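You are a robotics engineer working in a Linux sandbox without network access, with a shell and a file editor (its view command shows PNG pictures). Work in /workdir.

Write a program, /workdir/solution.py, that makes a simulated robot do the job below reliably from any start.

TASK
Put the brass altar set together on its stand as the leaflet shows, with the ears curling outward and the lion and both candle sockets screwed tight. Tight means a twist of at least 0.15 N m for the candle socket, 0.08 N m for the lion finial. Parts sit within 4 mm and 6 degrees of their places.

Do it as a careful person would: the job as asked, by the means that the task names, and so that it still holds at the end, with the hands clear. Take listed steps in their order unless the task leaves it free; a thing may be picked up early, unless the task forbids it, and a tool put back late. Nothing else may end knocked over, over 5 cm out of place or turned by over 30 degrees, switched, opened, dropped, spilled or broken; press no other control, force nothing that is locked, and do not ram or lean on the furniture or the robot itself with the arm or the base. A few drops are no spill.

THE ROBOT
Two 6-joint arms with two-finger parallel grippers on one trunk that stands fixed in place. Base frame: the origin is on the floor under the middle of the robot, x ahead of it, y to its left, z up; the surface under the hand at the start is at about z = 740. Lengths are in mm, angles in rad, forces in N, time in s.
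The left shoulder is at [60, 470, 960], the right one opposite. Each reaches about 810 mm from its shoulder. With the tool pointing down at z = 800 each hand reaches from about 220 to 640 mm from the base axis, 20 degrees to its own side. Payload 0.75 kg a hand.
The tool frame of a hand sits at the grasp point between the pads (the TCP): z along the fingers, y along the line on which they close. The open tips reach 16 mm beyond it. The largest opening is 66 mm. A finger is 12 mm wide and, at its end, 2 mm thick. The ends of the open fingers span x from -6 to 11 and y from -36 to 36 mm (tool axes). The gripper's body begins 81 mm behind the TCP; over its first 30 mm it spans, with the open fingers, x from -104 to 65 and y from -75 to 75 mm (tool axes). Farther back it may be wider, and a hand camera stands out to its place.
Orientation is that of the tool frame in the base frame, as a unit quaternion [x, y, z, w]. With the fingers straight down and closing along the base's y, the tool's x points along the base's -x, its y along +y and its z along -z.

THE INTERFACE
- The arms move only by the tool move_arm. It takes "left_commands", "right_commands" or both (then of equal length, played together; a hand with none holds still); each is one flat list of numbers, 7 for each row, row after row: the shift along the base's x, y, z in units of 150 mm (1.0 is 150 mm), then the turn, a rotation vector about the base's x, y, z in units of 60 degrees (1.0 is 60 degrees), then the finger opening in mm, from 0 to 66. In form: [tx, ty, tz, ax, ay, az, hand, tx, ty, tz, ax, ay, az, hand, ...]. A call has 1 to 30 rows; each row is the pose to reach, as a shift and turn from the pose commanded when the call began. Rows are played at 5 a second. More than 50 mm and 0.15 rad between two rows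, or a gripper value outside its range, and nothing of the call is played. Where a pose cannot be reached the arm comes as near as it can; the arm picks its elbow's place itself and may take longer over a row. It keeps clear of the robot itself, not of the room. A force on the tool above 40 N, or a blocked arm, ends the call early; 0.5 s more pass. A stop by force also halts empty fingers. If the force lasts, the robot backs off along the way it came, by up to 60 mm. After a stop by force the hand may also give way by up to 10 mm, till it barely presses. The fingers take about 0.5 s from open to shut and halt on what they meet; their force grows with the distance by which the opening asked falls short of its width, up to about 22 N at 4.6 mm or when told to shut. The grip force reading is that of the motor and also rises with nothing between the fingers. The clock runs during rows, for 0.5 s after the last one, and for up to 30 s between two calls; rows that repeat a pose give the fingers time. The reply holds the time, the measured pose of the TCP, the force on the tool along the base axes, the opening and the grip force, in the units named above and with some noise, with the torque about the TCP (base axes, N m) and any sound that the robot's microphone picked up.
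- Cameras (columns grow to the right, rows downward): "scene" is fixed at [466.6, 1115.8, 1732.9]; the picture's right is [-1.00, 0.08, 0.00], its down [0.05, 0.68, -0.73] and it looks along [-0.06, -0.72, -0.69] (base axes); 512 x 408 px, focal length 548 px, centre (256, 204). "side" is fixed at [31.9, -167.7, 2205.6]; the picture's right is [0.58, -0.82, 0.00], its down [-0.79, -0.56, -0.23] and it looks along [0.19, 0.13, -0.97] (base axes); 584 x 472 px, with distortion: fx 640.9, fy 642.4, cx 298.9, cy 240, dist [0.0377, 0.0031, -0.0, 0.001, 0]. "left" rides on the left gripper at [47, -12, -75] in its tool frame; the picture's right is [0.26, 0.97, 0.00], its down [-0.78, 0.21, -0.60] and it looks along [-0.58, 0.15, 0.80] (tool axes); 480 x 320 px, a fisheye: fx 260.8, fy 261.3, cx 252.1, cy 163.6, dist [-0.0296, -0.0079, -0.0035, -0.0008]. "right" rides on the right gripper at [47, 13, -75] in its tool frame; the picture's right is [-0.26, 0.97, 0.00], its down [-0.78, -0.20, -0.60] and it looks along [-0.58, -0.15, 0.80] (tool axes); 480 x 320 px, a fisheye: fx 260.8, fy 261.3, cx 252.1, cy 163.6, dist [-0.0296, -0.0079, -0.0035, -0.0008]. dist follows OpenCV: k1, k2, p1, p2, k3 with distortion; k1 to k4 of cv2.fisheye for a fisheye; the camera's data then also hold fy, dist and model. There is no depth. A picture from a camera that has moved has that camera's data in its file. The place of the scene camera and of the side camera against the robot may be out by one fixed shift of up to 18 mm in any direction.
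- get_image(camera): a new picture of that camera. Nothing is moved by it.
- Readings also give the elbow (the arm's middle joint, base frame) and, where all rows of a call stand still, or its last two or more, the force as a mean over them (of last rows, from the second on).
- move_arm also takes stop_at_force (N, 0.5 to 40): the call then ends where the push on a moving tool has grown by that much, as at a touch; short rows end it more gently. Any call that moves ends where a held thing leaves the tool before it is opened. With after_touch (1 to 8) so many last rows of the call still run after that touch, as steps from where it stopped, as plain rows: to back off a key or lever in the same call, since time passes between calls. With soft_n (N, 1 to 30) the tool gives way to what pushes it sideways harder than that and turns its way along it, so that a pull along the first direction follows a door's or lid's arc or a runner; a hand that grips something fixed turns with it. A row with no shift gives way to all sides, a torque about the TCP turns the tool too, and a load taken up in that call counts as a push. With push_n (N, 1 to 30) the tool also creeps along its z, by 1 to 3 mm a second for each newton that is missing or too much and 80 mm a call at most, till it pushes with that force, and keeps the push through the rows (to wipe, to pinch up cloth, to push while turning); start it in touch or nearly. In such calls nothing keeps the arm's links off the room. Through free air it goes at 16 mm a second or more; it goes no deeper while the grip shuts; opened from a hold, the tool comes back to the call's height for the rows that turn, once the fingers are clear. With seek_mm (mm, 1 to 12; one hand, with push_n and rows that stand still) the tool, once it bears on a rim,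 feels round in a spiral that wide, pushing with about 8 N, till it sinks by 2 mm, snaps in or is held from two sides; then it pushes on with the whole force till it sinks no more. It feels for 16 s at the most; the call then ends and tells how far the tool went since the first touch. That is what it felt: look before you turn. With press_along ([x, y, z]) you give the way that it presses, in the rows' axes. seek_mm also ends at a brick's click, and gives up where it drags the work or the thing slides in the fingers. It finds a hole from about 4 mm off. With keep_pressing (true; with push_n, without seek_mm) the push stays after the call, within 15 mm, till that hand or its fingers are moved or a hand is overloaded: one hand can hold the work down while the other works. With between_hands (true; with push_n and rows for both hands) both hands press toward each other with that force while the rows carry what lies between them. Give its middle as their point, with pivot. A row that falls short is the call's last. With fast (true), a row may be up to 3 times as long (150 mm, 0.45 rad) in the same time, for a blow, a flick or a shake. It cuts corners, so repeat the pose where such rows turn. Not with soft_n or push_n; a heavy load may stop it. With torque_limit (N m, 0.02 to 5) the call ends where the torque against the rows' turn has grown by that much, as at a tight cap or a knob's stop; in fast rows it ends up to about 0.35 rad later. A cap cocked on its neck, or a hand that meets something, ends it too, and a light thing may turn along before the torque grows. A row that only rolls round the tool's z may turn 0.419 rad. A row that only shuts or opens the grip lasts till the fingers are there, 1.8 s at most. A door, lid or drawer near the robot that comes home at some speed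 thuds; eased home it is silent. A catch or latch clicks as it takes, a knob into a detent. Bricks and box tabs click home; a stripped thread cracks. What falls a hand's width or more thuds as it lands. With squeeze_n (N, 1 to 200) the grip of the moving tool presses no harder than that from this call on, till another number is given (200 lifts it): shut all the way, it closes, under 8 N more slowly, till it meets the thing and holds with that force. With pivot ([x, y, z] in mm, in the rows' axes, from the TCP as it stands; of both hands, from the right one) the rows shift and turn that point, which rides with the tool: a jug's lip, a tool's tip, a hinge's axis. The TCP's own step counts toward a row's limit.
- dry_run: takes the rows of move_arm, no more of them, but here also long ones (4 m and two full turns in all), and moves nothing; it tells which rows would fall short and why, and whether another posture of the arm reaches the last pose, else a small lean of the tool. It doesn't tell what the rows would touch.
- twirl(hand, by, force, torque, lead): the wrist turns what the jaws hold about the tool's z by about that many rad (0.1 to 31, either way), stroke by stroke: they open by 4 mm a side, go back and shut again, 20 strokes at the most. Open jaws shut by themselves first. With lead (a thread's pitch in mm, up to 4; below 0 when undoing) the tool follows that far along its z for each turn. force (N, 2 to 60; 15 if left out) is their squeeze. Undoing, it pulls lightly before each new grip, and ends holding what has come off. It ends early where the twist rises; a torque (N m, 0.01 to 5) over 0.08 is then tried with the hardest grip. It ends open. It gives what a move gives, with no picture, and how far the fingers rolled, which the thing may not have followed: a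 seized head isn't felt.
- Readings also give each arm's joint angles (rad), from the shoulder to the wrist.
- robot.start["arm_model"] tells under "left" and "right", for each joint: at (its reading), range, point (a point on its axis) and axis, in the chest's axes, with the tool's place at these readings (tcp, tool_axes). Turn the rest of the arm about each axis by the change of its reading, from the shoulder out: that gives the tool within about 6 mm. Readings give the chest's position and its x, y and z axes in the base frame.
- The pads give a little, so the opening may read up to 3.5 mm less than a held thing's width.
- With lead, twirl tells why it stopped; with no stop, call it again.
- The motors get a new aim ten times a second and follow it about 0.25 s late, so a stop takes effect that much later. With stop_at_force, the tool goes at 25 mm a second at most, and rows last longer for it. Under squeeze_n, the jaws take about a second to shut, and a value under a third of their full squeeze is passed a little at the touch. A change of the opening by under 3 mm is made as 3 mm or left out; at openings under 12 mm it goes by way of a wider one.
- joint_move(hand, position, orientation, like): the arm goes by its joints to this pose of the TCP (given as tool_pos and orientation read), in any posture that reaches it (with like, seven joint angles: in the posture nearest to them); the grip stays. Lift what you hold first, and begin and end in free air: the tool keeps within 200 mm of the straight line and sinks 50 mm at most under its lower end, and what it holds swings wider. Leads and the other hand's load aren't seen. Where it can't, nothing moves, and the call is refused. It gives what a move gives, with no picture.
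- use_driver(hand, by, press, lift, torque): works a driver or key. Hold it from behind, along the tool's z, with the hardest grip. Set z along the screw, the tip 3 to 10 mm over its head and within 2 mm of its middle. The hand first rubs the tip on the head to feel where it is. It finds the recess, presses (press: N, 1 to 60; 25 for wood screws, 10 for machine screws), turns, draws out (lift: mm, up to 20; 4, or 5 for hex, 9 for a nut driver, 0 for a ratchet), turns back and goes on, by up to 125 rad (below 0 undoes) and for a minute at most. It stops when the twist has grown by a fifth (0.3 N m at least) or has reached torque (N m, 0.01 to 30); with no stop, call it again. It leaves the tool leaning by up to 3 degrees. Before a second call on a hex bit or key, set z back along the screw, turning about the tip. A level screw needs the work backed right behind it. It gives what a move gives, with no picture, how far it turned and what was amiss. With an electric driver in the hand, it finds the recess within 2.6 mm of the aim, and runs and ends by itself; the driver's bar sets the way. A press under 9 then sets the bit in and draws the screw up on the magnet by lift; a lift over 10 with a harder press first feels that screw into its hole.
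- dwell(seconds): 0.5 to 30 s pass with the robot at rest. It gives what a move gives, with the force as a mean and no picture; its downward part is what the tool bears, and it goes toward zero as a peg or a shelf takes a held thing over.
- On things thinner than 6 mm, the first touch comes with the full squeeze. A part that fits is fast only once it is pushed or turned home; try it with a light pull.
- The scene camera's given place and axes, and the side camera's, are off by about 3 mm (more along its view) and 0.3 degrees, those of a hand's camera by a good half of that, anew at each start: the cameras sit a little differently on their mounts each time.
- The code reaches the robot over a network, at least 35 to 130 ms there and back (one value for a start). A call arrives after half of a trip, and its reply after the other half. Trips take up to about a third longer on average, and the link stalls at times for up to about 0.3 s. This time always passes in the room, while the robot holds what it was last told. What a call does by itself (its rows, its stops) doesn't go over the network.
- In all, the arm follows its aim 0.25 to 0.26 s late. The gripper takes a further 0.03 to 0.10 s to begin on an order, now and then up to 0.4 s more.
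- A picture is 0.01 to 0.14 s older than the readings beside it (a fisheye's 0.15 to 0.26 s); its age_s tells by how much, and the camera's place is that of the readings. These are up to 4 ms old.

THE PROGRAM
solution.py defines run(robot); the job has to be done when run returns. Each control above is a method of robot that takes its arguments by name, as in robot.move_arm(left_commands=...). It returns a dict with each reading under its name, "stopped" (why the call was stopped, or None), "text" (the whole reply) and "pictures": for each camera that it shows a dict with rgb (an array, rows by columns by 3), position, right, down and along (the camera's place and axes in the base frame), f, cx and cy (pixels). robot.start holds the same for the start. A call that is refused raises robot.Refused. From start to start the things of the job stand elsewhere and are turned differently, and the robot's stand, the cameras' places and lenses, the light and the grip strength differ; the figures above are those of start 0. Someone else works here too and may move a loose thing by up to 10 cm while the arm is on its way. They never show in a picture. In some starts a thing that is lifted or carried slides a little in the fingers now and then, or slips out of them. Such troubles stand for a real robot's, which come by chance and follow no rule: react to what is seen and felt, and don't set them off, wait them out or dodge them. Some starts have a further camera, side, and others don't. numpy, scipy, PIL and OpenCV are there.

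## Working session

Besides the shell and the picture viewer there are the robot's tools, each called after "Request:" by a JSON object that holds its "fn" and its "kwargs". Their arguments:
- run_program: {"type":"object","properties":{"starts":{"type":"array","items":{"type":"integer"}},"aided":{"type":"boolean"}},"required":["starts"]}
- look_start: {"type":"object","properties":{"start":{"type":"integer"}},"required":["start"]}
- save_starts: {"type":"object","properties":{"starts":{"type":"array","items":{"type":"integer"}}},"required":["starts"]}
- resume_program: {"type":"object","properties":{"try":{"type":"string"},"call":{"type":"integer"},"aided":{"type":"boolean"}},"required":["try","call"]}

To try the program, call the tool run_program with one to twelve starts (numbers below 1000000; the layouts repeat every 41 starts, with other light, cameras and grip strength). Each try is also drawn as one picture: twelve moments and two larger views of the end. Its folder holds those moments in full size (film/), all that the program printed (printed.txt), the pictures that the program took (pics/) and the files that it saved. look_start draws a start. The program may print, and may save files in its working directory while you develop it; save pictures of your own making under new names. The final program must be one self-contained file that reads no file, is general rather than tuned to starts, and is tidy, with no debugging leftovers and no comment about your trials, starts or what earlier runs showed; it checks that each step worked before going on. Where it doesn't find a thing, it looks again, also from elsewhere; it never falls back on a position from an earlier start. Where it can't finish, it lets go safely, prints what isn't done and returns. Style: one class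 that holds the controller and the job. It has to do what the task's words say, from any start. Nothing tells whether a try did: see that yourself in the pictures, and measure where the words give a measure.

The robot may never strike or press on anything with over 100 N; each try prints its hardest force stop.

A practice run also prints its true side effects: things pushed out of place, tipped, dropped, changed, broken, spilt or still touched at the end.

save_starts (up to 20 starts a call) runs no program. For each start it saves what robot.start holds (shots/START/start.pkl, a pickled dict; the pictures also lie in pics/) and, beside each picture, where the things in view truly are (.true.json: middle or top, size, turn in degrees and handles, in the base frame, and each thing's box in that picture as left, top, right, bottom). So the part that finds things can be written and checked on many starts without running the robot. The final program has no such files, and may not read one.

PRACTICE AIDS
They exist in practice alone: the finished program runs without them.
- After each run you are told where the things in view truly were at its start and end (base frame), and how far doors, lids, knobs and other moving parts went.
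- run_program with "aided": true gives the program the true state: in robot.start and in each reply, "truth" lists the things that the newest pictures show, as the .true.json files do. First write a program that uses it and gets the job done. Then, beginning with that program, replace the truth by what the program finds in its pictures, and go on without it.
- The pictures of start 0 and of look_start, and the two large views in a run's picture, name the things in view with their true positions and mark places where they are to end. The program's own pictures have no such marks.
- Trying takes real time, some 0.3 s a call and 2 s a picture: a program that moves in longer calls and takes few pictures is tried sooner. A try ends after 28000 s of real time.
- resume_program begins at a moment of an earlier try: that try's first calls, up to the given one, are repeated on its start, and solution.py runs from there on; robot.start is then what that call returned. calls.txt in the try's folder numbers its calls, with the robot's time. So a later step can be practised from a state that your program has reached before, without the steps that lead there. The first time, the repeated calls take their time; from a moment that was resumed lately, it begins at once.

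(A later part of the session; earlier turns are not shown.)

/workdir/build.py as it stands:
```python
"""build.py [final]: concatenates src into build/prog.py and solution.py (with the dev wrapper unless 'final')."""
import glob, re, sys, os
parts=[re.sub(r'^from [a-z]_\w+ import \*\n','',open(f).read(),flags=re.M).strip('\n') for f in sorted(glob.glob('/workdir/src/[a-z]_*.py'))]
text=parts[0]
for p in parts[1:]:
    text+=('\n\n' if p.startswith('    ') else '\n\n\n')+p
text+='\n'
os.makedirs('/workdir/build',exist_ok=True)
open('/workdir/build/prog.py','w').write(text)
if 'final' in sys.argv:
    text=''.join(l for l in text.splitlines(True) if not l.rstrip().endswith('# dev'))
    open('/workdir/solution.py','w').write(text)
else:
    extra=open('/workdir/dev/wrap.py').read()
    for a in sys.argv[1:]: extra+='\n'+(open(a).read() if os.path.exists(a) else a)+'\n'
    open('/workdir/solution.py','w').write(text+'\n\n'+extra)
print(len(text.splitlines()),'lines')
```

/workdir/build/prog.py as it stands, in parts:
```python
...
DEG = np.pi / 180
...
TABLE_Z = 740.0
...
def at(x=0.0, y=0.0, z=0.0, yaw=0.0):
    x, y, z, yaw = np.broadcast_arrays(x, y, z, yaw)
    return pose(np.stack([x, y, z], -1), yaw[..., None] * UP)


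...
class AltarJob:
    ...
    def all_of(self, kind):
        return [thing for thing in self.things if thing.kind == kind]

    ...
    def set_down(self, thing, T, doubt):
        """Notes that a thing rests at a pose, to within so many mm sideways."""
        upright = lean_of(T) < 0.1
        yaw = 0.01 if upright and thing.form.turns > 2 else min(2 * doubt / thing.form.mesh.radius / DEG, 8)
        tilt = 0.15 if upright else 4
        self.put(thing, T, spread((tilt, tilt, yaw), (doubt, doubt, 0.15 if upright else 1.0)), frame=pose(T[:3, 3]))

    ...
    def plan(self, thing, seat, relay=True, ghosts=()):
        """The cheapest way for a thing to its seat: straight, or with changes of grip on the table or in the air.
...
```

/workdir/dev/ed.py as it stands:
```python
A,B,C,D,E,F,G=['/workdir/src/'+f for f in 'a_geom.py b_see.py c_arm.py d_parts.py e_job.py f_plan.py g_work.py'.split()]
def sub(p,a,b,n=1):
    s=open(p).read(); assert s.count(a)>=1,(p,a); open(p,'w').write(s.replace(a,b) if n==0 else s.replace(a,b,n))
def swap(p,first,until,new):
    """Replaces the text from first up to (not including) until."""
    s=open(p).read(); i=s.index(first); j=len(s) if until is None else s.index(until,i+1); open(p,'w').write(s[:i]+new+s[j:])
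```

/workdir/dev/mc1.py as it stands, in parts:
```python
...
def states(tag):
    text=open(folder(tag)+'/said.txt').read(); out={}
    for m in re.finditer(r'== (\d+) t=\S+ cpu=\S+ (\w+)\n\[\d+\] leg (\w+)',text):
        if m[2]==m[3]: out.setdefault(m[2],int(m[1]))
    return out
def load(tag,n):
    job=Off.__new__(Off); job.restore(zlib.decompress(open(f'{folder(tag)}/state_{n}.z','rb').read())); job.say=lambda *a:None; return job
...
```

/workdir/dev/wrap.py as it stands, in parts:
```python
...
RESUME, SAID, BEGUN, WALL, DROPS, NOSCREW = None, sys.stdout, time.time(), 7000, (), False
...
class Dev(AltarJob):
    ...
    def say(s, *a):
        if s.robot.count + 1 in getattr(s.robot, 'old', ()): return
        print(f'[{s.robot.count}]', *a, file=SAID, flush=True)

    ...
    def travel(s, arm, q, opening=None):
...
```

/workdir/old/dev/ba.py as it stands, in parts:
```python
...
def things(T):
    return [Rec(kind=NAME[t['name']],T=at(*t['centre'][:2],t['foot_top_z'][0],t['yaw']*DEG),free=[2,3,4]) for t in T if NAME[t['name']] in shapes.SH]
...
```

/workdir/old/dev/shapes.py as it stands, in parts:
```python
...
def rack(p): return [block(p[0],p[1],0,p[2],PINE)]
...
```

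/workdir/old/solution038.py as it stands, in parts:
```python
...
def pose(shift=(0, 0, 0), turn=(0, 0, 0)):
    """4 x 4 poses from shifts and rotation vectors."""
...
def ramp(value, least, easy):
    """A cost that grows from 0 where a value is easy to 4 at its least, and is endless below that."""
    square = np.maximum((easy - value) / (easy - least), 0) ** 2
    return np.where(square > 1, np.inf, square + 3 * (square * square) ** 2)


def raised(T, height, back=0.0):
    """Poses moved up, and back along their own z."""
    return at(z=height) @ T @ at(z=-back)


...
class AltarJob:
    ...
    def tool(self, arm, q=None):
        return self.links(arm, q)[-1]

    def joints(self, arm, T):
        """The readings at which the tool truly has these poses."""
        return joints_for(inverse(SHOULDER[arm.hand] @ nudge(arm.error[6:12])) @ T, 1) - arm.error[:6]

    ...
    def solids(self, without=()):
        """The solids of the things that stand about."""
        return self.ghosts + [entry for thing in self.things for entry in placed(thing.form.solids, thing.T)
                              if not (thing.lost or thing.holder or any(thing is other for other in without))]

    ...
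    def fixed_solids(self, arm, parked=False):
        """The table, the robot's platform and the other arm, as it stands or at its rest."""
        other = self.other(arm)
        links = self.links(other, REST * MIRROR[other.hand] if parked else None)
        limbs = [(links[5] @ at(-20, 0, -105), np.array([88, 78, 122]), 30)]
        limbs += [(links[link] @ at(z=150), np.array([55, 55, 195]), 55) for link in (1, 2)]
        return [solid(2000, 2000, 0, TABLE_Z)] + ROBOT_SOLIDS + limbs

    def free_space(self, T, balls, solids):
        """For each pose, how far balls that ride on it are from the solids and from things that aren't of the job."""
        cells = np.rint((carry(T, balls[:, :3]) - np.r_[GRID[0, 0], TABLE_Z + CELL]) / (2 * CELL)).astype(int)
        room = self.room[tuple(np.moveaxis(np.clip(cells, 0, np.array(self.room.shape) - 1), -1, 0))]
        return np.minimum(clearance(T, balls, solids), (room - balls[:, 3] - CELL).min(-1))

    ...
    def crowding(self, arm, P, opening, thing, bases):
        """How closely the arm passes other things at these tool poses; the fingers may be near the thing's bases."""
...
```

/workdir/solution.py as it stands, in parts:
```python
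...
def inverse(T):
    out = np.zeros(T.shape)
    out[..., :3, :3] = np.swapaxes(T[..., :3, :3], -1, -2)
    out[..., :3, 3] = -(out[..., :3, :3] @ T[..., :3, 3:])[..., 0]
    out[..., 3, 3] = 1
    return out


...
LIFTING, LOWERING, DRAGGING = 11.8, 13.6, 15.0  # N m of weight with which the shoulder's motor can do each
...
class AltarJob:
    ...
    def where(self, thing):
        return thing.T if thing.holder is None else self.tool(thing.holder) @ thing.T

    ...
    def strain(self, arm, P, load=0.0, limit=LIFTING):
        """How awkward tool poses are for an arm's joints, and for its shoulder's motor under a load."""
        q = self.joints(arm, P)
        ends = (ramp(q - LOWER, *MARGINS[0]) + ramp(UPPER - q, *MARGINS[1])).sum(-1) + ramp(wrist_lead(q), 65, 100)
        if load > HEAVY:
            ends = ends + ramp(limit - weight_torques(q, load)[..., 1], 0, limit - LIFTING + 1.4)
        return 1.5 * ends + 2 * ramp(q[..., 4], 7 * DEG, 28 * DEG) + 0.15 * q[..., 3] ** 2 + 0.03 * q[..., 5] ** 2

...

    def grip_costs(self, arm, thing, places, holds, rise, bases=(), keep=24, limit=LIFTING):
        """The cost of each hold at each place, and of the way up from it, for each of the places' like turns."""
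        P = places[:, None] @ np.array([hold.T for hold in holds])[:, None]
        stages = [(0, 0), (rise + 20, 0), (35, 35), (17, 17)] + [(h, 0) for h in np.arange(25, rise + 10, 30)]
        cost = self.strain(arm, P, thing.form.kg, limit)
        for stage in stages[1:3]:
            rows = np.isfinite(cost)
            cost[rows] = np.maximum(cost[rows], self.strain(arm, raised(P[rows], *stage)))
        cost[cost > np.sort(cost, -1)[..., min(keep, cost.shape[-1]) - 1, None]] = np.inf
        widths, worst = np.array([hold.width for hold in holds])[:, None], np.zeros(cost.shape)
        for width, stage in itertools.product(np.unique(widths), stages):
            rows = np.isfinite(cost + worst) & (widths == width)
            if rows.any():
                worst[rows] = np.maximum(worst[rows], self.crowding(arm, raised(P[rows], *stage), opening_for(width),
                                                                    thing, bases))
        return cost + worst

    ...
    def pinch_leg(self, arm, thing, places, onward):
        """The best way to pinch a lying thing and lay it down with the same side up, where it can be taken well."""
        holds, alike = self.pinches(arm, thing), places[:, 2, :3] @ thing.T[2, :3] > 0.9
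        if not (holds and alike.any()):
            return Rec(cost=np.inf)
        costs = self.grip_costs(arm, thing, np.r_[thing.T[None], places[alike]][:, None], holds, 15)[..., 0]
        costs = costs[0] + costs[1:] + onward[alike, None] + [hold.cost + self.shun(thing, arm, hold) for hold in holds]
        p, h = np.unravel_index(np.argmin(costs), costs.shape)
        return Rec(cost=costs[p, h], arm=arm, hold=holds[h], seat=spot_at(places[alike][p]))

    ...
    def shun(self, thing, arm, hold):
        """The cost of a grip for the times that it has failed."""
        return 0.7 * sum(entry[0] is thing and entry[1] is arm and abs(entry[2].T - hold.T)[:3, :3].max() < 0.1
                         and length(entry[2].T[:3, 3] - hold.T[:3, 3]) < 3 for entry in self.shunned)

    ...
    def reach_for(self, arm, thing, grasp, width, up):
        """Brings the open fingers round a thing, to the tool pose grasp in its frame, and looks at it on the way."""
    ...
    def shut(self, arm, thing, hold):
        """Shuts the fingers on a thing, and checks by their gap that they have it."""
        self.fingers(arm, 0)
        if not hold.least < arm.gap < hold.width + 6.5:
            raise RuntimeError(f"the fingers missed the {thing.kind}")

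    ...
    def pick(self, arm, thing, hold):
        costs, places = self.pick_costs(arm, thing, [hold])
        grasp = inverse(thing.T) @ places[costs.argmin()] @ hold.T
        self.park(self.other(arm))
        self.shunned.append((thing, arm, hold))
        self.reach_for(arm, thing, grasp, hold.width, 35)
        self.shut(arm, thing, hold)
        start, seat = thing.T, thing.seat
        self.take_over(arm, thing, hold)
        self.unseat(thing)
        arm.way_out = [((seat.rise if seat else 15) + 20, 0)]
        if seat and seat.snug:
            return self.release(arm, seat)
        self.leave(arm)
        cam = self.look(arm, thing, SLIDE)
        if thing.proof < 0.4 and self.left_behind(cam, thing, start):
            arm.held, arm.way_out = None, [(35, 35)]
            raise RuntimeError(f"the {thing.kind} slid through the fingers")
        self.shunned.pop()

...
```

```bash
cd /workdir; grep -i -E "baluster" runs/038_start98/*.txt | cut -c1-220 | head; ls runs/038_start98 | head -20; ls runs/038_start98/pics | wc -l; cd dev; export OMP_NUM_THREADS=1; cat > mc5.py <<'E'
from mc1 import *
tag='037_start67'
for kind in ('baluster','sleeve','lion'):
  n=states(tag)[kind]
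  for x in (175,190,205):
    row=[]
    for y in (214,60,330):
      for yaw in (180,135,90,0):
        job=load(tag,n); thing=[t for t in job.all_of(kind) if not t.seat][0]
        for o in job.things[2:]:
            if not o.seat and o is not thing: o.lost=True
        job.rack.lost=True
        T=at(x,y,TABLE_Z,yaw*DEG)@thing.form.rests[1]; job.set_down(thing,T,2.0)
        seat=[s for s in job.seats if s.kind==kind and not s.done][0]
        row.append(round(float(job.plan(thing,seat).cost),1))
    print(kind,x,row,flush=True)
E
python mc5.py
```

```text
runs/038_start98/printed.txt:Setback: the baluster slipped out of the fingers.
runs/038_start98/printed.txt:Setback: no hand can bring the baluster to its place.
runs/038_start98/printed.txt:Setback: no hand can bring the baluster to its place.
runs/038_start98/printed.txt:Setback: no hand can bring the baluster to its place.
runs/038_start98/printed.txt:Setback: no hand can bring the baluster to its place.
runs/038_start98/printed.txt:Setback: no hand can bring the baluster to its place.
runs/038_start98/printed.txt:Setback: no hand can bring the baluster to its place.
runs/038_start98/printed.txt:Setback: no hand can bring the baluster to its place.
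runs/038_start98/printed.txt:Setback: no hand can bring the baluster to its place.
runs/038_start98/printed.txt:Setback: no hand can bring the baluster to its place.
calls.txt
film
film.png
pics
printed.txt
solution.py
328
baluster 175 [inf, inf, inf, 3.7, inf, inf, inf, 3.8, inf, inf, inf, 3.7]
baluster 190 [inf, inf, inf, 1.6, inf, inf, inf, 1.4, inf, 19.6, inf, 1.5]
baluster 205 [6.8, 8.9, 6.9, 1.3, 6.7, 9.3, 6.8, 1.3, 7.3, 10.0, 7.7, 1.3]
sleeve 175 [inf, inf, inf, inf, inf, inf, inf, inf, inf, inf, inf, inf]
sleeve 190 [12.0, 15.1, inf, 2.4, 12.1, 15.2, inf, 2.0, 11.9, 14.4, 14.2, 4.0]
sleeve 205 [6.5, 8.5, 6.5, 1.4, 6.2, 8.4, 6.3, 1.3, 6.8, 8.8, 6.9, 2.6]
lion 175 [8.8, inf, inf, inf, 8.6, inf, inf, inf, 8.8, inf, inf, inf]
lion 190 [6.9, 8.5, 13.1, inf, 6.8, 8.3, 14.2, inf, 7.2, 9.5, 15.4, inf]
lion 205 [6.5, 6.7, 6.6, 7.5, 6.5, 6.5, 6.4, 7.1, 6.9, 7.2, 7.5, 8.0]
```

```bash
cd /workdir; cat dev/wrap.py; grep -n -i -E "left the tool|slip" runs/038_start98/calls.txt | head; tail -5 runs/038_start98/calls.txt | cut -c1-200; wc -l runs/038_start98/calls.txt
```

```text
import pickle, time, os, sys, traceback, copy
np.set_printoptions(precision=2, suppress=True, linewidth=200)
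RESUME, SAID, BEGUN, WALL, DROPS, NOSCREW = None, sys.stdout, time.time(), 7000, (), False


def pack(reply):
    r = dict(reply)
    r['pictures'] = {c: {**p, 'rgb': cv2.imencode('.png', np.asarray(p['rgb']))[1]} for c, p in reply.get('pictures', {}).items()}
    return r


class Logged:
    def __init__(s, robot):
        s.robot, s.start, s.Refused, s.count, s.wall = robot, robot.start, robot.Refused, 0, 0.0
        s.f = open('log.pkl', 'wb'); s.truth = {}; s.clock = 0; s.old = {}
        s.put('start', {}, robot.start)

    def put(s, name, k, r):
        pickle.dump(('call', s.count, name, k, pack(r)), s.f); s.f.flush()
        s.clock = r.get('clock', s.clock)
        if r.get('truth'): s.truth = r['truth']

    def __getattr__(s, name):
        def call(**k):
            t = time.time(); s.count += 1
            if s.count in s.old:
                assert s.old[s.count][0] == name, (s.count, name)
                r = dict(s.old[s.count][2]); r['pictures'] = {c: {**p, 'rgb': cv2.imdecode(p['rgb'], 1)} for c, p in r['pictures'].items()}
                s.put(name, k, r)
                return r
            r = getattr(s.robot, name)(**k); s.wall += time.time() - t
            s.put(name, k, r)
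            return r
        return call


class Dev(AltarJob):
    def state(s):
        d = {k: v for k, v in vars(s).items() if k not in ('robot',)}
        forms = [t.form for t in s.things]
        for t in s.things: t.form = None
        b = pickle.dumps(d)
        for t, f in zip(s.things, forms): t.form = f
        return b

    def restore(s, b):
        vars(s).update(pickle.loads(b))
        for t in s.things: t.form = KINDS[t.kind]
        s.stand, s.rack = s.things[:2]
        for a in s.arms: vars(a).setdefault('misses', 0); vars(a).setdefault('first_gap', a.gap)
        for seat, new in zip(s.seats, seats_on(s.stand)):
            for k, v in vars(new).items(): vars(seat).setdefault(k, v)
            seat.T = new.T

    def mark(s, tag, *more):
        import zlib
        print(f'== {s.robot.count} t={s.robot.clock:.0f} cpu={time.process_time():.0f} {tag}', file=SAID, flush=True)
        if time.time() - BEGUN > WALL and tag != 'end': raise TimeoutError
        open(f'state_{s.robot.count}.z', 'wb').write(zlib.compress(s.state(), 1))

    def say(s, *a):
        if s.robot.count + 1 in getattr(s.robot, 'old', ()): return
        print(f'[{s.robot.count}]', *a, file=SAID, flush=True)

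    def screw(s, seat):
        if NOSCREW: seat.done = True
        else: super().screw(seat)

    def travel(s, arm, q, opening=None):
        t, dropped = arm.held, vars(s).setdefault('dropped', set())
        if t and t.kind in DROPS and t.kind not in dropped and arm.hold.width != 52:
            dropped.add(t.kind)
            far = np.random.default_rng(s.robot.count).choice([0, 0, 30, 50, 80])
            stops = np.array([arm.q, *s.route(arm, q, 0)[1]])
            way = np.concatenate([np.linspace(a, b, 60) for a, b in zip(stops, stops[1:])])
            k = np.argmax(length(s.tool(arm, way)[:, :3, 3] - s.tool(arm)[:3, 3]) >= far)
            if far and k: s.swing(arm, [way[k // 2], way[k]], 24.0)
            s.say('DROP', t.kind, far, s.where(t)[:3, 3], 'lean', round(lean_of(s.where(t)) / DEG))
            s.fingers(arm, min(arm.gap + 10, 66))
            s.robot.dwell(seconds=0.5)
            s.fingers(arm, 0)
            s.say('STILL HELD', arm.gap)
            raise RuntimeError('still held')
        super().travel(arm, q, opening)

    def picture(s, arm):
        cam = super().picture(arm); cam.call = s.robot.count
        return cam

    def absorb(s, cam, *a, **k):
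        before = [(None if t.lost else inverse(s.pose_camera(cam).T) @ s.where(t)) for t in s.things]
        out = super().absorb(cam, *a, **k)
        if hasattr(s.robot, 'f'):
            pickle.dump(('seen', getattr(cam, 'call', 0), cam.arm.hand, cam.T, [T for _, T in cam.bodies[:4]],
                         [(t.kind, b, inverse(cam.T) @ s.where(t), t.fit, t.holder is not None) for t, b in zip(s.things, before) if not t.lost]), s.robot.f)
        return out


def run(robot):
    global SAID, BEGUN
    t0, SAID = time.time(), open('said.txt', 'w')
    BEGUN = t0
    robot = Logged(robot)
    if RESUME:
        import zlib
        job = Dev.__new__(Dev); job.robot = robot; robot.count = RESUME[1]
        if len(RESUME) > 2:
            with open(f'/workdir/runs/{RESUME[2]}/log.pkl', 'rb') as f:
                while RESUME[3] not in robot.old:
                    r = pickle.load(f)
                    if r[0] == 'call': robot.old[r[1]] = r[2:]
        job.restore(zlib.decompress(open(f'/workdir/runs/{RESUME[0]}/state_{RESUME[1]}.z', 'rb').read()))
    else:
        job = Dev(robot)
    try:
        job.work()
    except Exception:
        print(traceback.format_exc()[-500:])
    job.mark('end')
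    print(f'wall {time.time() - t0:.0f} in calls {robot.wall:.0f}')
546 1164.1 s move_arm
547 1166.9 s move_arm
548 1167.0 s get_image
549 1170.6 s move_arm
550 1196.5 s move_arm
550 runs/038_start98/calls.txt
```

```bash
cd /workdir/dev; export OMP_NUM_THREADS=1; python - <<'E'
from ed import *
sub(F,'''keep=24, limit=LIFTING):
        """The cost of each hold at each place, and of the way up from it, for each of the places' like turns."""''','''keep=24, limit=LIFTING, low=False):
        """The cost of each hold at each place, and of the way up from it, for each of the places' like turns. A low
        way leads back instead, out from under the robot's platform."""''')
sub(F,'''        cost = self.strain(arm, P, thing.form.kg, limit)
''','''        stages = [(0, 0), (13, 45), (-12, 45), (0, 22)] if low else stages
        cost = self.strain(arm, P, thing.form.kg, limit)
''')
swap(F,'        costs = self.grip_costs(arm, thing, np.r_[thing.T[None], places[alike]]','        p, h = np.unravel_index(np.argmin(costs), costs.shape)\n        return Rec(cost=costs[p, h], arm=arm, hold=holds[h], seat=spot','''        up, back = (self.grip_costs(arm, thing, thing.T[None, None], holds, 15, low=low)[0, :, 0] for low in (0, 1))
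        costs = (self.grip_costs(arm, thing, places[alike][:, None], holds, 15)[..., 0] + np.where(up < np.inf, up, back + 2)
                 + np.minimum(onward[alike, None], 30) + [hold.cost + self.shun(thing, arm, hold) for hold in holds])
''')
sub(G,'''        grasp = inverse(thing.T) @ places[costs.argmin()] @ hold.T
''','''        grasp, low = inverse(thing.T) @ places[costs.argmin()] @ hold.T, costs.min() == np.inf
''')
sub(G,'''        self.reach_for(arm, thing, grasp, hold.width, 35)
        self.shut(arm, thing, hold)
        start, seat''','''        self.reach_for(arm, thing, grasp, hold.width, 0 if low else 35)
        self.shut(arm, thing, hold)
        start, seat''')
sub(G,'''        arm.way_out = [((seat.rise if seat else 15) + 20, 0)]
''','''        arm.way_out = [(-12, 45), (25, 0)] if low else [((seat.rise if seat else 15) + 20, 0)]
''')
E
cd ..; python build.py "WALL=20000"; cp old/solution038.py solution.py; cd dev; python mc5.py
```

```text
2271 lines
baluster 175 [14.3, 16.5, 14.2, 3.7, 13.8, 15.8, 13.9, 3.8, 25.2, 26.7, 27.0, 3.7]
baluster 190 [9.3, 12.2, 9.2, 1.6, 9.4, 11.2, 9.4, 1.4, 12.5, 14.7, 12.9, 1.5]
baluster 205 [6.8, 8.9, 6.9, 1.3, 6.7, 9.3, 6.8, 1.3, 7.3, 10.0, 7.7, 1.3]
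sleeve 175 [11.7, 13.8, 13.1, 12.8, 11.4, 13.5, 12.3, 12.3, 24.0, inf, 25.8, inf]
sleeve 190 [9.2, 10.9, 9.1, 2.4, 9.4, 10.8, 9.2, 2.0, 11.9, 14.2, 12.6, 4.0]
sleeve 205 [6.5, 8.5, 6.5, 1.4, 6.2, 8.4, 6.3, 1.3, 6.8, 8.8, 6.9, 2.6]
lion 175 [8.8, 11.0, 12.9, 19.5, 8.6, 10.2, 12.4, 16.4, 8.8, 17.1, 23.2, inf]
lion 190 [6.9, 8.5, 9.8, 9.9, 6.8, 8.3, 9.7, 10.1, 7.2, 9.5, 12.7, 14.9]
lion 205 [6.5, 6.7, 6.6, 7.5, 6.5, 6.5, 6.4, 7.1, 6.9, 7.2, 7.5, 8.0]
```

```bash
cd /workdir/dev; export OMP_NUM_THREADS=1; python - <<'E'
from ed import *
sub(F,'''        costs = (self.grip_costs(arm, thing, places[alike][:, None], holds, 15)[..., 0] + np.where(up < np.inf, up, back + 2)
                 + np.minimum(onward[alike, None], 30) + [hold.cost + self.shun(thing, arm, hold) for hold in holds])
''','''        picks = np.where(up < np.inf, up, back + 2) + [hold.cost + self.shun(thing, arm, hold) for hold in holds]
        costs = self.grip_costs(arm, thing, places[alike][:, None], holds, 15)[..., 0]
        costs += picks + np.minimum(onward[alike, None], 30)
''')
sub('wrap.py',"            s.say('DROP', t.kind, far,","""            if TILT:
                P = np.array([raised(s.tool(arm), h) @ pose(turn=(0, a * DEG, 0)) for a in (-70, -55, -40, 40, 55, 70) for h in (0, 25)])
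                c = s.strain(arm, P) + s.crowding(arm, P, 50, t, []) + ramp(s.free_space(P @ t.T, t.form.balls, s.solids() + s.fixed_solids(arm)), 3, 10) + 3 * abs((P @ t.T)[:, 2, 2]) + (P[:, 2, 3] - P[0, 2, 3]) / 50
                if c.min() < 12: Dev.travel(s, arm, s.joints(arm, P[c.argmin()]))
            s.say('DROP', t.kind, far,""")
sub('wrap.py',"DROPS, NOSCREW = None, sys.stdout, time.time(), 7000, (), False","DROPS, NOSCREW, TILT = None, sys.stdout, time.time(), 7000, (), False, False")
E
cd ..; python build.py "WALL=20000" "DROPS=('foot','baluster','sleeve','socket','candle')" "NOSCREW=True" "TILT=True"
```

```text
2272 lines
```

Request:
{"fn": "run_program", "kwargs": {"starts": [103,104,105,106,107,108,109,110], "aided": true}}

```text
start 103: the program ran to its end; ended at 1309 s after 636 calls; force stops 0; side effects: none; picture: runs/039_start103/film.png
truly, at the start (base frame, mm): altar stand middle [396.0, -9.0, 755.0], turned -91.0 degrees; candlestick foot middle [550.0, 90.0, 822.0], turned 137.0 degrees; brass baluster middle [316.0, 371.0, 763.0], turned 54.0 degrees; wax catcher middle [242.0, 219.0, 753.0], turned -101.0 degrees; brass sleeve middle [280.0, 90.0, 760.0], turned -115.0 degrees; altar candle middle [232.0, -241.0, 781.0], turned -83.0 degrees; candlestick foot middle [576.0, -409.0, 822.0], turned -143.0 degrees; brass baluster middle [506.0, -216.0, 763.0], turned -175.0 degrees; wax catcher middle [360.0, -439.0, 753.0], turned 14.0 degrees; brass sleeve middle [250.0, -11.0, 760.0], turned 9.0 degrees; altar candle middle [252.0, -399.0, 781.0], turned -83.0 degrees; brass incense burner middle [601.0, 396.0, 791.0], turned 44.0 degrees; burner ear middle [239.0, -299.0, 787.0], turned -83.0 degrees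; burner ear middle [247.0, -355.0, 787.0], turned -83.0 degrees; burner lid middle [259.0, -117.0, 761.0], turned 31.0 degrees; candle socket middle [235.0, 33.0, 756.0], turned 178.0 degrees
truly, at the end (base frame, mm): altar stand middle [396.0, -9.0, 755.0], turned -91.0 degrees; candlestick foot middle [398.0, 127.0, 846.0], turned 122.0 degrees; brass baluster middle [399.0, 127.0, 829.0], turned 83.0 degrees; wax catcher middle [399.0, 127.0, 865.0], turned -38.0 degrees; brass sleeve middle [399.0, 127.0, 898.0], turned 114.0 degrees; altar candle middle [398.0, 127.0, 973.0], turned 124.0 degrees; candlestick foot middle [396.0, -146.0, 846.0], turned -100.0 degrees; brass baluster middle [397.0, -146.0, 829.0], turned 146.0 degrees; wax catcher middle [396.0, -147.0, 865.0], turned 82.0 degrees; brass sleeve middle [396.0, -146.0, 898.0], turned -68.0 degrees; altar candle middle [397.0, -146.0, 973.0], turned 17.0 degrees; brass incense burner middle [397.0, -10.0, 815.0], turned -91.0 degrees; burner ear middle [396.0, -81.0, 865.0], turned -91.0 degrees; burner ear middle [397.0, 61.0, 865.0], turned 90.0 degrees; burner lid middle [397.0, -9.0, 881.0], turned -91.0 degrees; candle socket middle [398.0, 127.0, 938.0], turned -121.0 degrees
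Setback: the foot slipped out of the fingers.
Setback: the baluster slipped out of the fingers.
Setback: the sleeve slipped out of the fingers.
Setback: the socket slipped out of the fingers.
Setback: the candle slipped out of the fingers.
The altar set is together.
wall 2418 in calls 2214

start 104: the program ran to its end; ended at 1403 s after 714 calls; force stops 0; side effects: none; picture: runs/039_start104/film.png
truly, at the start (base frame, mm): altar stand middle [464.0, 66.0, 755.0], turned -91.0 degrees; candlestick foot middle [661.0, 300.0, 822.0], turned -46.0 degrees; brass baluster middle [580.0, 180.0, 763.0], turned -139.0 degrees; wax catcher middle [329.0, 222.0, 753.0], turned -32.0 degrees; brass sleeve middle [391.0, 467.0, 760.0], turned -111.0 degrees; altar candle middle [356.0, -267.0, 781.0], turned -99.0 degrees; candlestick foot middle [592.0, -332.0, 822.0], turned 71.0 degrees; brass baluster middle [607.0, -118.0, 763.0], turned 46.0 degrees; wax catcher middle [533.0, -445.0, 753.0], turned 86.0 degrees; brass sleeve middle [334.0, 110.0, 760.0], turned 100.0 degrees; altar candle middle [332.0, -425.0, 781.0], turned -99.0 degrees; brass incense burner middle [431.0, 379.0, 791.0], turned -1.0 degrees; burner ear middle [347.0, -326.0, 787.0], turned -99.0 degrees; burner ear middle [339.0, -381.0, 787.0], turned -99.0 degrees; burner lid middle [533.0, -222.0, 761.0], turned 23.0 degrees; candle socket middle [345.0, -35.0, 756.0], turned 79.0 degrees
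truly, at the end (base frame, mm): altar stand middle [464.0, 66.0, 755.0], turned -91.0 degrees; candlestick foot middle [466.0, 205.0, 846.0], turned -46.0 degrees; brass baluster middle [467.0, 205.0, 829.0], turned -159.0 degrees; wax catcher middle [466.0, 204.0, 865.0], turned -47.0 degrees; brass sleeve middle [464.0, -70.0, 898.0], turned -83.0 degrees; altar candle middle [464.0, -70.0, 973.0], turned -49.0 degrees; candlestick foot middle [464.0, -70.0, 846.0], turned 100.0 degrees; brass baluster middle [464.0, -70.0, 829.0], turned -27.0 degrees; wax catcher middle [464.0, -70.0, 865.0], turned 113.0 degrees; brass sleeve middle [466.0, 204.0, 898.0], turned 127.0 degrees; altar candle middle [467.0, 205.0, 973.0], turned 141.0 degrees; brass incense burner middle [465.0, 66.0, 815.0], turned -90.0 degrees; burner ear middle [464.0, 138.0, 865.0], turned 90.0 degrees; burner ear middle [465.0, -5.0, 865.0], turned -90.0 degrees; burner lid middle [465.0, 67.0, 881.0], turned 91.0 degrees; candle socket middle [464.0, -70.0, 938.0], turned 77.0 degrees
Setback: the burner slipped out of the fingers.
Setback: still held.
Setback: the baluster is no longer where it was.
Setback: the baluster slipped out of the fingers.
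Setback: the sleeve slipped out of the fingers.
Setback: the socket slipped out of the fingers.
Setback: the candle slipped out of the fingers.
The altar set is together.
wall 2491 in calls 2284

start 105: the program ran to its end; ended at 161 s after 54 calls; force stops 0; side effects: none; picture: runs/039_start105/film.png
truly, at the start (base frame, mm): altar stand middle [451.0, 10.0, 755.0], turned -90.0 degrees; candlestick foot middle [310.0, 158.0, 822.0], turned -30.0 degrees; brass baluster middle [406.0, 279.0, 763.0], turned -31.0 degrees; wax catcher middle [707.0, 248.0, 753.0], turned -68.0 degrees; brass sleeve middle [356.0, 347.0, 760.0], turned 134.0 degrees; altar candle middle [296.0, -283.0, 781.0], turned -92.0 degrees; candlestick foot middle [429.0, -271.0, 822.0], turned -98.0 degrees; brass baluster middle [551.0, -422.0, 763.0], turned 163.0 degrees; wax catcher middle [400.0, -379.0, 753.0], turned -84.0 degrees; brass sleeve middle [280.0, 9.0, 760.0], turned 58.0 degrees; altar candle middle [291.0, -443.0, 781.0], turned -92.0 degrees; brass incense burner middle [627.0, 90.0, 791.0], turned 21.0 degrees; burner ear middle [294.0, -342.0, 787.0], turned -92.0 degrees; burner ear middle [293.0, -398.0, 787.0], turned -92.0 degrees; burner lid middle [308.0, -120.0, 761.0], turned -124.0 degrees; candle socket middle [301.0, 255.0, 756.0], turned 75.0 degrees
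truly, at the end (base frame, mm): altar stand middle [451.0, 10.0, 755.0], turned -90.0 degrees; candlestick foot middle [310.0, 158.0, 822.0], turned -30.0 degrees; brass baluster middle [406.0, 279.0, 763.0], turned -31.0 degrees; wax catcher middle [707.0, 248.0, 753.0], turned -68.0 degrees; brass sleeve middle [356.0, 347.0, 760.0], turned 134.0 degrees; altar candle middle [296.0, -283.0, 781.0], turned -92.0 degrees; candlestick foot middle [429.0, -271.0, 822.0], turned -98.0 degrees; brass baluster middle [551.0, -422.0, 763.0], turned 163.0 degrees; wax catcher middle [400.0, -379.0, 753.0], turned -84.0 degrees; brass sleeve middle [280.0, 9.0, 760.0], turned 58.0 degrees; altar candle middle [291.0, -443.0, 781.0], turned -92.0 degrees; brass incense burner middle [715.0, 48.0, 791.0], turned 23.0 degrees; burner ear middle [294.0, -342.0, 787.0], turned -92.0 degrees; burner ear middle [293.0, -398.0, 787.0], turned -92.0 degrees; burner lid middle [308.0, -120.0, 761.0], turned -124.0 degrees; candle socket middle [301.0, 255.0, 756.0], turned 75.0 degrees
Setback: the burner is no longer where it was.
Setback: no hand can bring the burner to its place.
Setback: no hand can bring the burner to its place.
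Setback: no hand can bring the burner to its place.
Setback: no hand can bring the burner to its place.
Setback: no hand can bring the burner to its place.
Setback: no hand can bring the burner to its place.
Setback: no hand can bring the burner to its place.
Setback: no hand can bring the burner to its place.
Setback: no hand can bring the burner to its place.
Setback: no hand can bring the burner to its place.
Setback: no hand can bring the burner to its place.
Setback: no hand can bring the burner to its place.
Setback: no hand can bring the burner to its place.
Setback: no hand can bring the burner to its place.
Setback: no hand can bring the burner to its place.
Not done: burner, ear, ear, lid, lion, foot, foot, baluster, baluster, catcher, catcher, sleeve, sleeve, socket, socket, candle, candle.
wall 253 in calls 117

start 106: the program ran to its end; ended at 1390 s after 680 calls; force stops 0; side effects: none; picture: runs/039_start106/film.png
truly, at the start (base frame, mm): altar stand middle [414.0, 99.0, 755.0], turned -90.0 degrees; candlestick foot middle [289.0, 406.0, 822.0], turned -87.0 degrees; brass baluster middle [468.0, 439.0, 763.0], turned 80.0 degrees; wax catcher middle [235.0, 292.0, 753.0], turned -73.0 degrees; brass sleeve middle [355.0, 553.0, 760.0], turned 6.0 degrees; altar candle middle [235.0, -95.0, 781.0], turned -87.0 degrees; candlestick foot middle [557.0, 29.0, 822.0], turned -111.0 degrees; brass baluster middle [550.0, -113.0, 763.0], turned -23.0 degrees; wax catcher middle [574.0, -360.0, 753.0], turned -40.0 degrees; brass sleeve middle [270.0, 20.0, 760.0], turned -130.0 degrees; altar candle middle [242.0, -254.0, 781.0], turned -87.0 degrees; brass incense burner middle [612.0, 306.0, 791.0], turned -92.0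 degrees; burner ear middle [237.0, -154.0, 787.0], turned -87.0 degrees; burner ear middle [240.0, -210.0, 787.0], turned -87.0 degrees; burner lid middle [379.0, -246.0, 761.0], turned 23.0 degrees; candle socket middle [279.0, -33.0, 756.0], turned 171.0 degrees
truly, at the end (base frame, mm): altar stand middle [414.0, 99.0, 755.0], turned -90.0 degrees; candlestick foot middle [416.0, 237.0, 846.0], turned -159.0 degrees; brass baluster middle [416.0, 237.0, 829.0], turned 160.0 degrees; wax catcher middle [416.0, 236.0, 865.0], turned -12.0 degrees; brass sleeve middle [416.0, 237.0, 898.0], turned -157.0 degrees; altar candle middle [416.0, 236.0, 973.0], turned 69.0 degrees; candlestick foot middle [415.0, -39.0, 846.0], turned -68.0 degrees; brass baluster middle [416.0, -38.0, 829.0], turned -172.0 degrees; wax catcher middle [415.0, -39.0, 865.0], turned -12.0 degrees; brass sleeve middle [415.0, -39.0, 898.0], turned -175.0 degrees; altar candle middle [416.0, -39.0, 973.0], turned -30.0 degrees; brass incense burner middle [415.0, 99.0, 815.0], turned -90.0 degrees; burner ear middle [415.0, 171.0, 865.0], turned 90.0 degrees; burner ear middle [415.0, 28.0, 865.0], turned -90.0 degrees; burner lid middle [416.0, 100.0, 881.0], turned -90.0 degrees; candle socket middle [416.0, 237.0, 938.0], turned -143.0 degrees
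Setback: the foot slipped out of the fingers.
Setback: the baluster slipped out of the fingers.
Setback: the sleeve slipped out of the fingers.
Setback: the socket slipped out of the fingers.
Setback: the candle slipped out of the fingers.
The altar set is together.
wall 2427 in calls 2230

start 107: the program ran to its end; ended at 1675 s after 796 calls; force stops 0; side effects: none; picture: runs/039_start107/film.png
truly, at the start (base frame, mm): altar stand middle [366.0, 151.0, 755.0], turned -91.0 degrees; candlestick foot middle [564.0, 572.0, 822.0], turned -177.0 degrees; brass baluster middle [332.0, 448.0, 763.0], turned -19.0 degrees; wax catcher middle [241.0, 373.0, 753.0], turned 83.0 degrees; brass sleeve middle [266.0, 526.0, 760.0], turned -88.0 degrees; altar candle middle [220.0, -30.0, 781.0], turned -90.0 degrees; candlestick foot middle [450.0, -186.0, 822.0], turned -169.0 degrees; brass baluster middle [468.0, -85.0, 763.0], turned 79.0 degrees; wax catcher middle [252.0, -367.0, 753.0], turned 40.0 degrees; brass sleeve middle [441.0, -301.0, 760.0], turned 57.0 degrees; altar candle middle [221.0, -190.0, 781.0], turned -90.0 degrees; brass incense burner middle [638.0, 223.0, 791.0], turned 5.0 degrees; burner ear middle [221.0, -89.0, 787.0], turned -90.0 degrees; burner ear middle [221.0, -145.0, 787.0], turned -90.0 degrees; burner lid middle [318.0, -147.0, 761.0], turned 117.0 degrees; candle socket middle [302.0, 591.0, 756.0], turned 121.0 degrees
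truly, at the end (base frame, mm): altar stand middle [367.0, 151.0, 755.0], turned -91.0 degrees; candlestick foot middle [370.0, 288.0, 846.0], turned 131.0 degrees; brass baluster middle [370.0, 287.0, 829.0], turned -21.0 degrees; wax catcher middle [371.0, 288.0, 865.0], turned 111.0 degrees; brass sleeve middle [371.0, 288.0, 898.0], turned 96.0 degrees; altar candle middle [371.0, 289.0, 973.0], turned -52.0 degrees; candlestick foot middle [364.0, 13.0, 846.0], turned -155.0 degrees; brass baluster middle [364.0, 14.0, 829.0], turned -31.0 degrees; wax catcher middle [364.0, 13.0, 865.0], turned -66.0 degrees; brass sleeve middle [364.0, 14.0, 898.0], turned 53.0 degrees; altar candle middle [364.0, 14.0, 973.0], turned 44.0 degrees; brass incense burner middle [366.0, 150.0, 815.0], turned -91.0 degrees; burner ear middle [366.0, 78.0, 865.0], turned -91.0 degrees; burner ear middle [368.0, 221.0, 865.0], turned 88.0 degrees; burner lid middle [367.0, 149.0, 881.0], turned 88.0 degrees; candle socket middle [370.0, 288.0, 938.0], turned -32.0 degrees
Setback: the burner is no longer where it was.
Setback: the lion slipped out of the fingers.
Setback: the foot slipped out of the fingers.
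Setback: the baluster slipped out of the fingers.
Setback: the sleeve slipped out of the fingers.
Setback: the socket slipped out of the fingers.
Setback: the candle slipped out of the fingers.
Setback: no hand can bring the candle to its place.
The altar set is together.
wall 2871 in calls 2642

start 108: the program ran to its end; ended at 1474 s after 696 calls; force stops 0; side effects: none; picture: runs/039_start108/film.png
truly, at the start (base frame, mm): altar stand middle [409.0, 154.0, 755.0], turned 93.0 degrees; candlestick foot middle [258.0, 41.0, 822.0], turned 27.0 degrees; brass baluster middle [433.0, 558.0, 763.0], turned 93.0 degrees; wax catcher middle [560.0, 257.0, 753.0], turned 177.0 degrees; brass sleeve middle [380.0, 551.0, 760.0], turned 179.0 degrees; altar candle middle [281.0, -180.0, 781.0], turned -98.0 degrees; candlestick foot middle [538.0, -119.0, 822.0], turned 15.0 degrees; brass baluster middle [452.0, -414.0, 763.0], turned -110.0 degrees; wax catcher middle [542.0, -284.0, 753.0], turned -168.0 degrees; brass sleeve middle [437.0, -98.0, 760.0], turned 96.0 degrees; altar candle middle [259.0, -338.0, 781.0], turned -98.0 degrees; brass incense burner middle [256.0, 446.0, 791.0], turned 58.0 degrees; burner ear middle [273.0, -239.0, 787.0], turned -98.0 degrees; burner ear middle [265.0, -294.0, 787.0], turned -98.0 degrees; burner lid middle [408.0, -210.0, 761.0], turned -80.0 degrees; candle socket middle [229.0, 281.0, 756.0], turned 153.0 degrees
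truly, at the end (base frame, mm): altar stand middle [410.0, 154.0, 755.0], turned 93.0 degrees; candlestick foot middle [403.0, 291.0, 846.0], turned 55.0 degrees; brass baluster middle [403.0, 292.0, 829.0], turned -153.0 degrees; wax catcher middle [403.0, 291.0, 865.0], turned 175.0 degrees; brass sleeve middle [402.0, 292.0, 898.0], turned 131.0 degrees; altar candle middle [403.0, 291.0, 973.0], turned -57.0 degrees; candlestick foot middle [419.0, 17.0, 846.0], turned 36.0 degrees; brass baluster middle [419.0, 17.0, 829.0], turned -77.0 degrees; wax catcher middle [419.0, 17.0, 865.0], turned 180.0 degrees; brass sleeve middle [419.0, 17.0, 898.0], turned 69.0 degrees; altar candle middle [419.0, 17.0, 973.0], turned -121.0 degrees; brass incense burner middle [410.0, 154.0, 815.0], turned -87.0 degrees; burner ear middle [407.0, 225.0, 865.0], turned 92.0 degrees; burner ear middle [414.0, 83.0, 865.0], turned -88.0 degrees; burner lid middle [410.0, 155.0, 881.0], turned 93.0 degrees; candle socket middle [403.0, 291.0, 938.0], turned -98.0 degrees
Setback: the foot slipped out of the fingers.
Setback: the baluster slipped out of the fingers.
Setback: the sleeve slipped out of the fingers.
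Setback: the socket is no longer where it was.
Setback: the socket slipped out of the fingers.
Setback: the candle slipped out of the fingers.
The altar set is together.
wall 2637 in calls 2424

start 109: the program ran to its end; ended at 1437 s after 697 calls; force stops 0; side effects: none; picture: runs/039_start109/film.png
truly, at the start (base frame, mm): altar stand middle [465.0, 50.0, 755.0], turned -90.0 degrees; candlestick foot middle [604.0, 216.0, 822.0], turned 121.0 degrees; brass baluster middle [325.0, 316.0, 763.0], turned 79.0 degrees; wax catcher middle [491.0, 374.0, 753.0], turned -154.0 degrees; brass sleeve middle [280.0, 148.0, 760.0], turned -141.0 degrees; altar candle middle [322.0, -193.0, 781.0], turned -100.0 degrees; candlestick foot middle [600.0, -115.0, 822.0], turned 164.0 degrees; brass baluster middle [498.0, -398.0, 763.0], turned 40.0 degrees; wax catcher middle [369.0, -473.0, 753.0], turned -20.0 degrees; brass sleeve middle [294.0, 71.0, 760.0], turned 171.0 degrees; altar candle middle [294.0, -351.0, 781.0], turned -100.0 degrees; brass incense burner middle [671.0, 359.0, 791.0], turned 115.0 degrees; burner ear middle [311.0, -251.0, 787.0], turned -100.0 degrees; burner ear middle [302.0, -306.0, 787.0], turned -100.0 degrees; burner lid middle [542.0, -242.0, 761.0], turned -150.0 degrees; candle socket middle [563.0, 118.0, 756.0], turned 82.0 degrees
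truly, at the end (base frame, mm): altar stand middle [464.0, 50.0, 755.0], turned -90.0 degrees; candlestick foot middle [463.0, 187.0, 846.0], turned 87.0 degrees; brass baluster middle [464.0, 187.0, 829.0], turned 99.0 degrees; wax catcher middle [464.0, 188.0, 865.0], turned 155.0 degrees; brass sleeve middle [466.0, -88.0, 898.0], turned -80.0 degrees; altar candle middle [464.0, 187.0, 973.0], turned -90.0 degrees; candlestick foot middle [466.0, -87.0, 846.0], turned 180.0 degrees; brass baluster middle [466.0, -87.0, 829.0], turned -36.0 degrees; wax catcher middle [466.0, -87.0, 865.0], turned -23.0 degrees; brass sleeve middle [463.0, 188.0, 898.0], turned -159.0 degrees; altar candle middle [466.0, -87.0, 973.0], turned 169.0 degrees; brass incense burner middle [465.0, 51.0, 815.0], turned 90.0 degrees; burner ear middle [465.0, 122.0, 865.0], turned 90.0 degrees; burner ear middle [465.0, -21.0, 865.0], turned -90.0 degrees; burner lid middle [466.0, 52.0, 881.0], turned -90.0 degrees; candle socket middle [463.0, 187.0, 938.0], turned 171.0 degrees
Setback: the socket slipped out of the fingers.
Setback: still held.
Setback: the baluster slipped out of the fingers.
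Setback: the sleeve slipped out of the fingers.
Setback: the candle slipped out of the fingers.
The altar set is together.
wall 2495 in calls 2285

start 110: the program ran to its end; ended at 1581 s after 819 calls; force stops 0; side effects: none; picture: runs/039_start110/film.png
truly, at the start (base frame, mm): altar stand middle [512.0, 188.0, 755.0], turned -91.0 degrees; candlestick foot middle [646.0, 260.0, 822.0], turned 68.0 degrees; brass baluster middle [410.0, 465.0, 763.0], turned -117.0 degrees; wax catcher middle [386.0, 596.0, 753.0], turned -73.0 degrees; brass sleeve middle [312.0, 302.0, 760.0], turned 90.0 degrees; altar candle middle [398.0, -87.0, 781.0], turned -101.0 degrees; candlestick foot middle [632.0, 17.0, 822.0], turned 79.0 degrees; brass baluster middle [636.0, -97.0, 763.0], turned 154.0 degrees; wax catcher middle [626.0, -249.0, 753.0], turned 96.0 degrees; brass sleeve middle [370.0, -10.0, 760.0], turned 70.0 degrees; altar candle middle [369.0, -244.0, 781.0], turned -101.0 degrees; brass incense burner middle [653.0, 496.0, 791.0], turned -135.0 degrees; burner ear middle [387.0, -145.0, 787.0], turned -101.0 degrees; burner ear middle [377.0, -200.0, 787.0], turned -101.0 degrees; burner lid middle [540.0, -114.0, 761.0], turned -12.0 degrees; candle socket middle [412.0, 107.0, 756.0], turned 35.0 degrees
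truly, at the end (base frame, mm): altar stand middle [512.0, 188.0, 755.0], turned -91.0 degrees; candlestick foot middle [516.0, 326.0, 846.0], turned 35.0 degrees; brass baluster middle [516.0, 326.0, 829.0], turned -167.0 degrees; wax catcher middle [516.0, 326.0, 865.0], turned -148.0 degrees; brass sleeve middle [511.0, 49.0, 898.0], turned 127.0 degrees; altar candle middle [516.0, 325.0, 973.0], turned 158.0 degrees; candlestick foot middle [511.0, 50.0, 846.0], turned 107.0 degrees; brass baluster middle [511.0, 50.0, 829.0], turned 139.0 degrees; wax catcher middle [511.0, 50.0, 865.0], turned 65.0 degrees; brass sleeve middle [516.0, 325.0, 898.0], turned 115.0 degrees; altar candle middle [511.0, 49.0, 973.0], turned 0.0 degrees; brass incense burner middle [512.0, 187.0, 815.0], turned 89.0 degrees; burner ear middle [511.0, 115.0, 865.0], turned -91.0 degrees; burner ear middle [513.0, 258.0, 865.0], turned 89.0 degrees; burner lid middle [513.0, 187.0, 881.0], turned 89.0 degrees; candle socket middle [516.0, 326.0, 938.0], turned -80.0 degrees
Setback: the foot slipped out of the fingers.
Setback: the baluster slipped out of the fingers.
Setback: the sleeve slipped out of the fingers.
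Setback: the socket slipped out of the fingers.
Setback: the candle slipped out of the fingers.
The altar set is together.
wall 3047 in calls 2817
```

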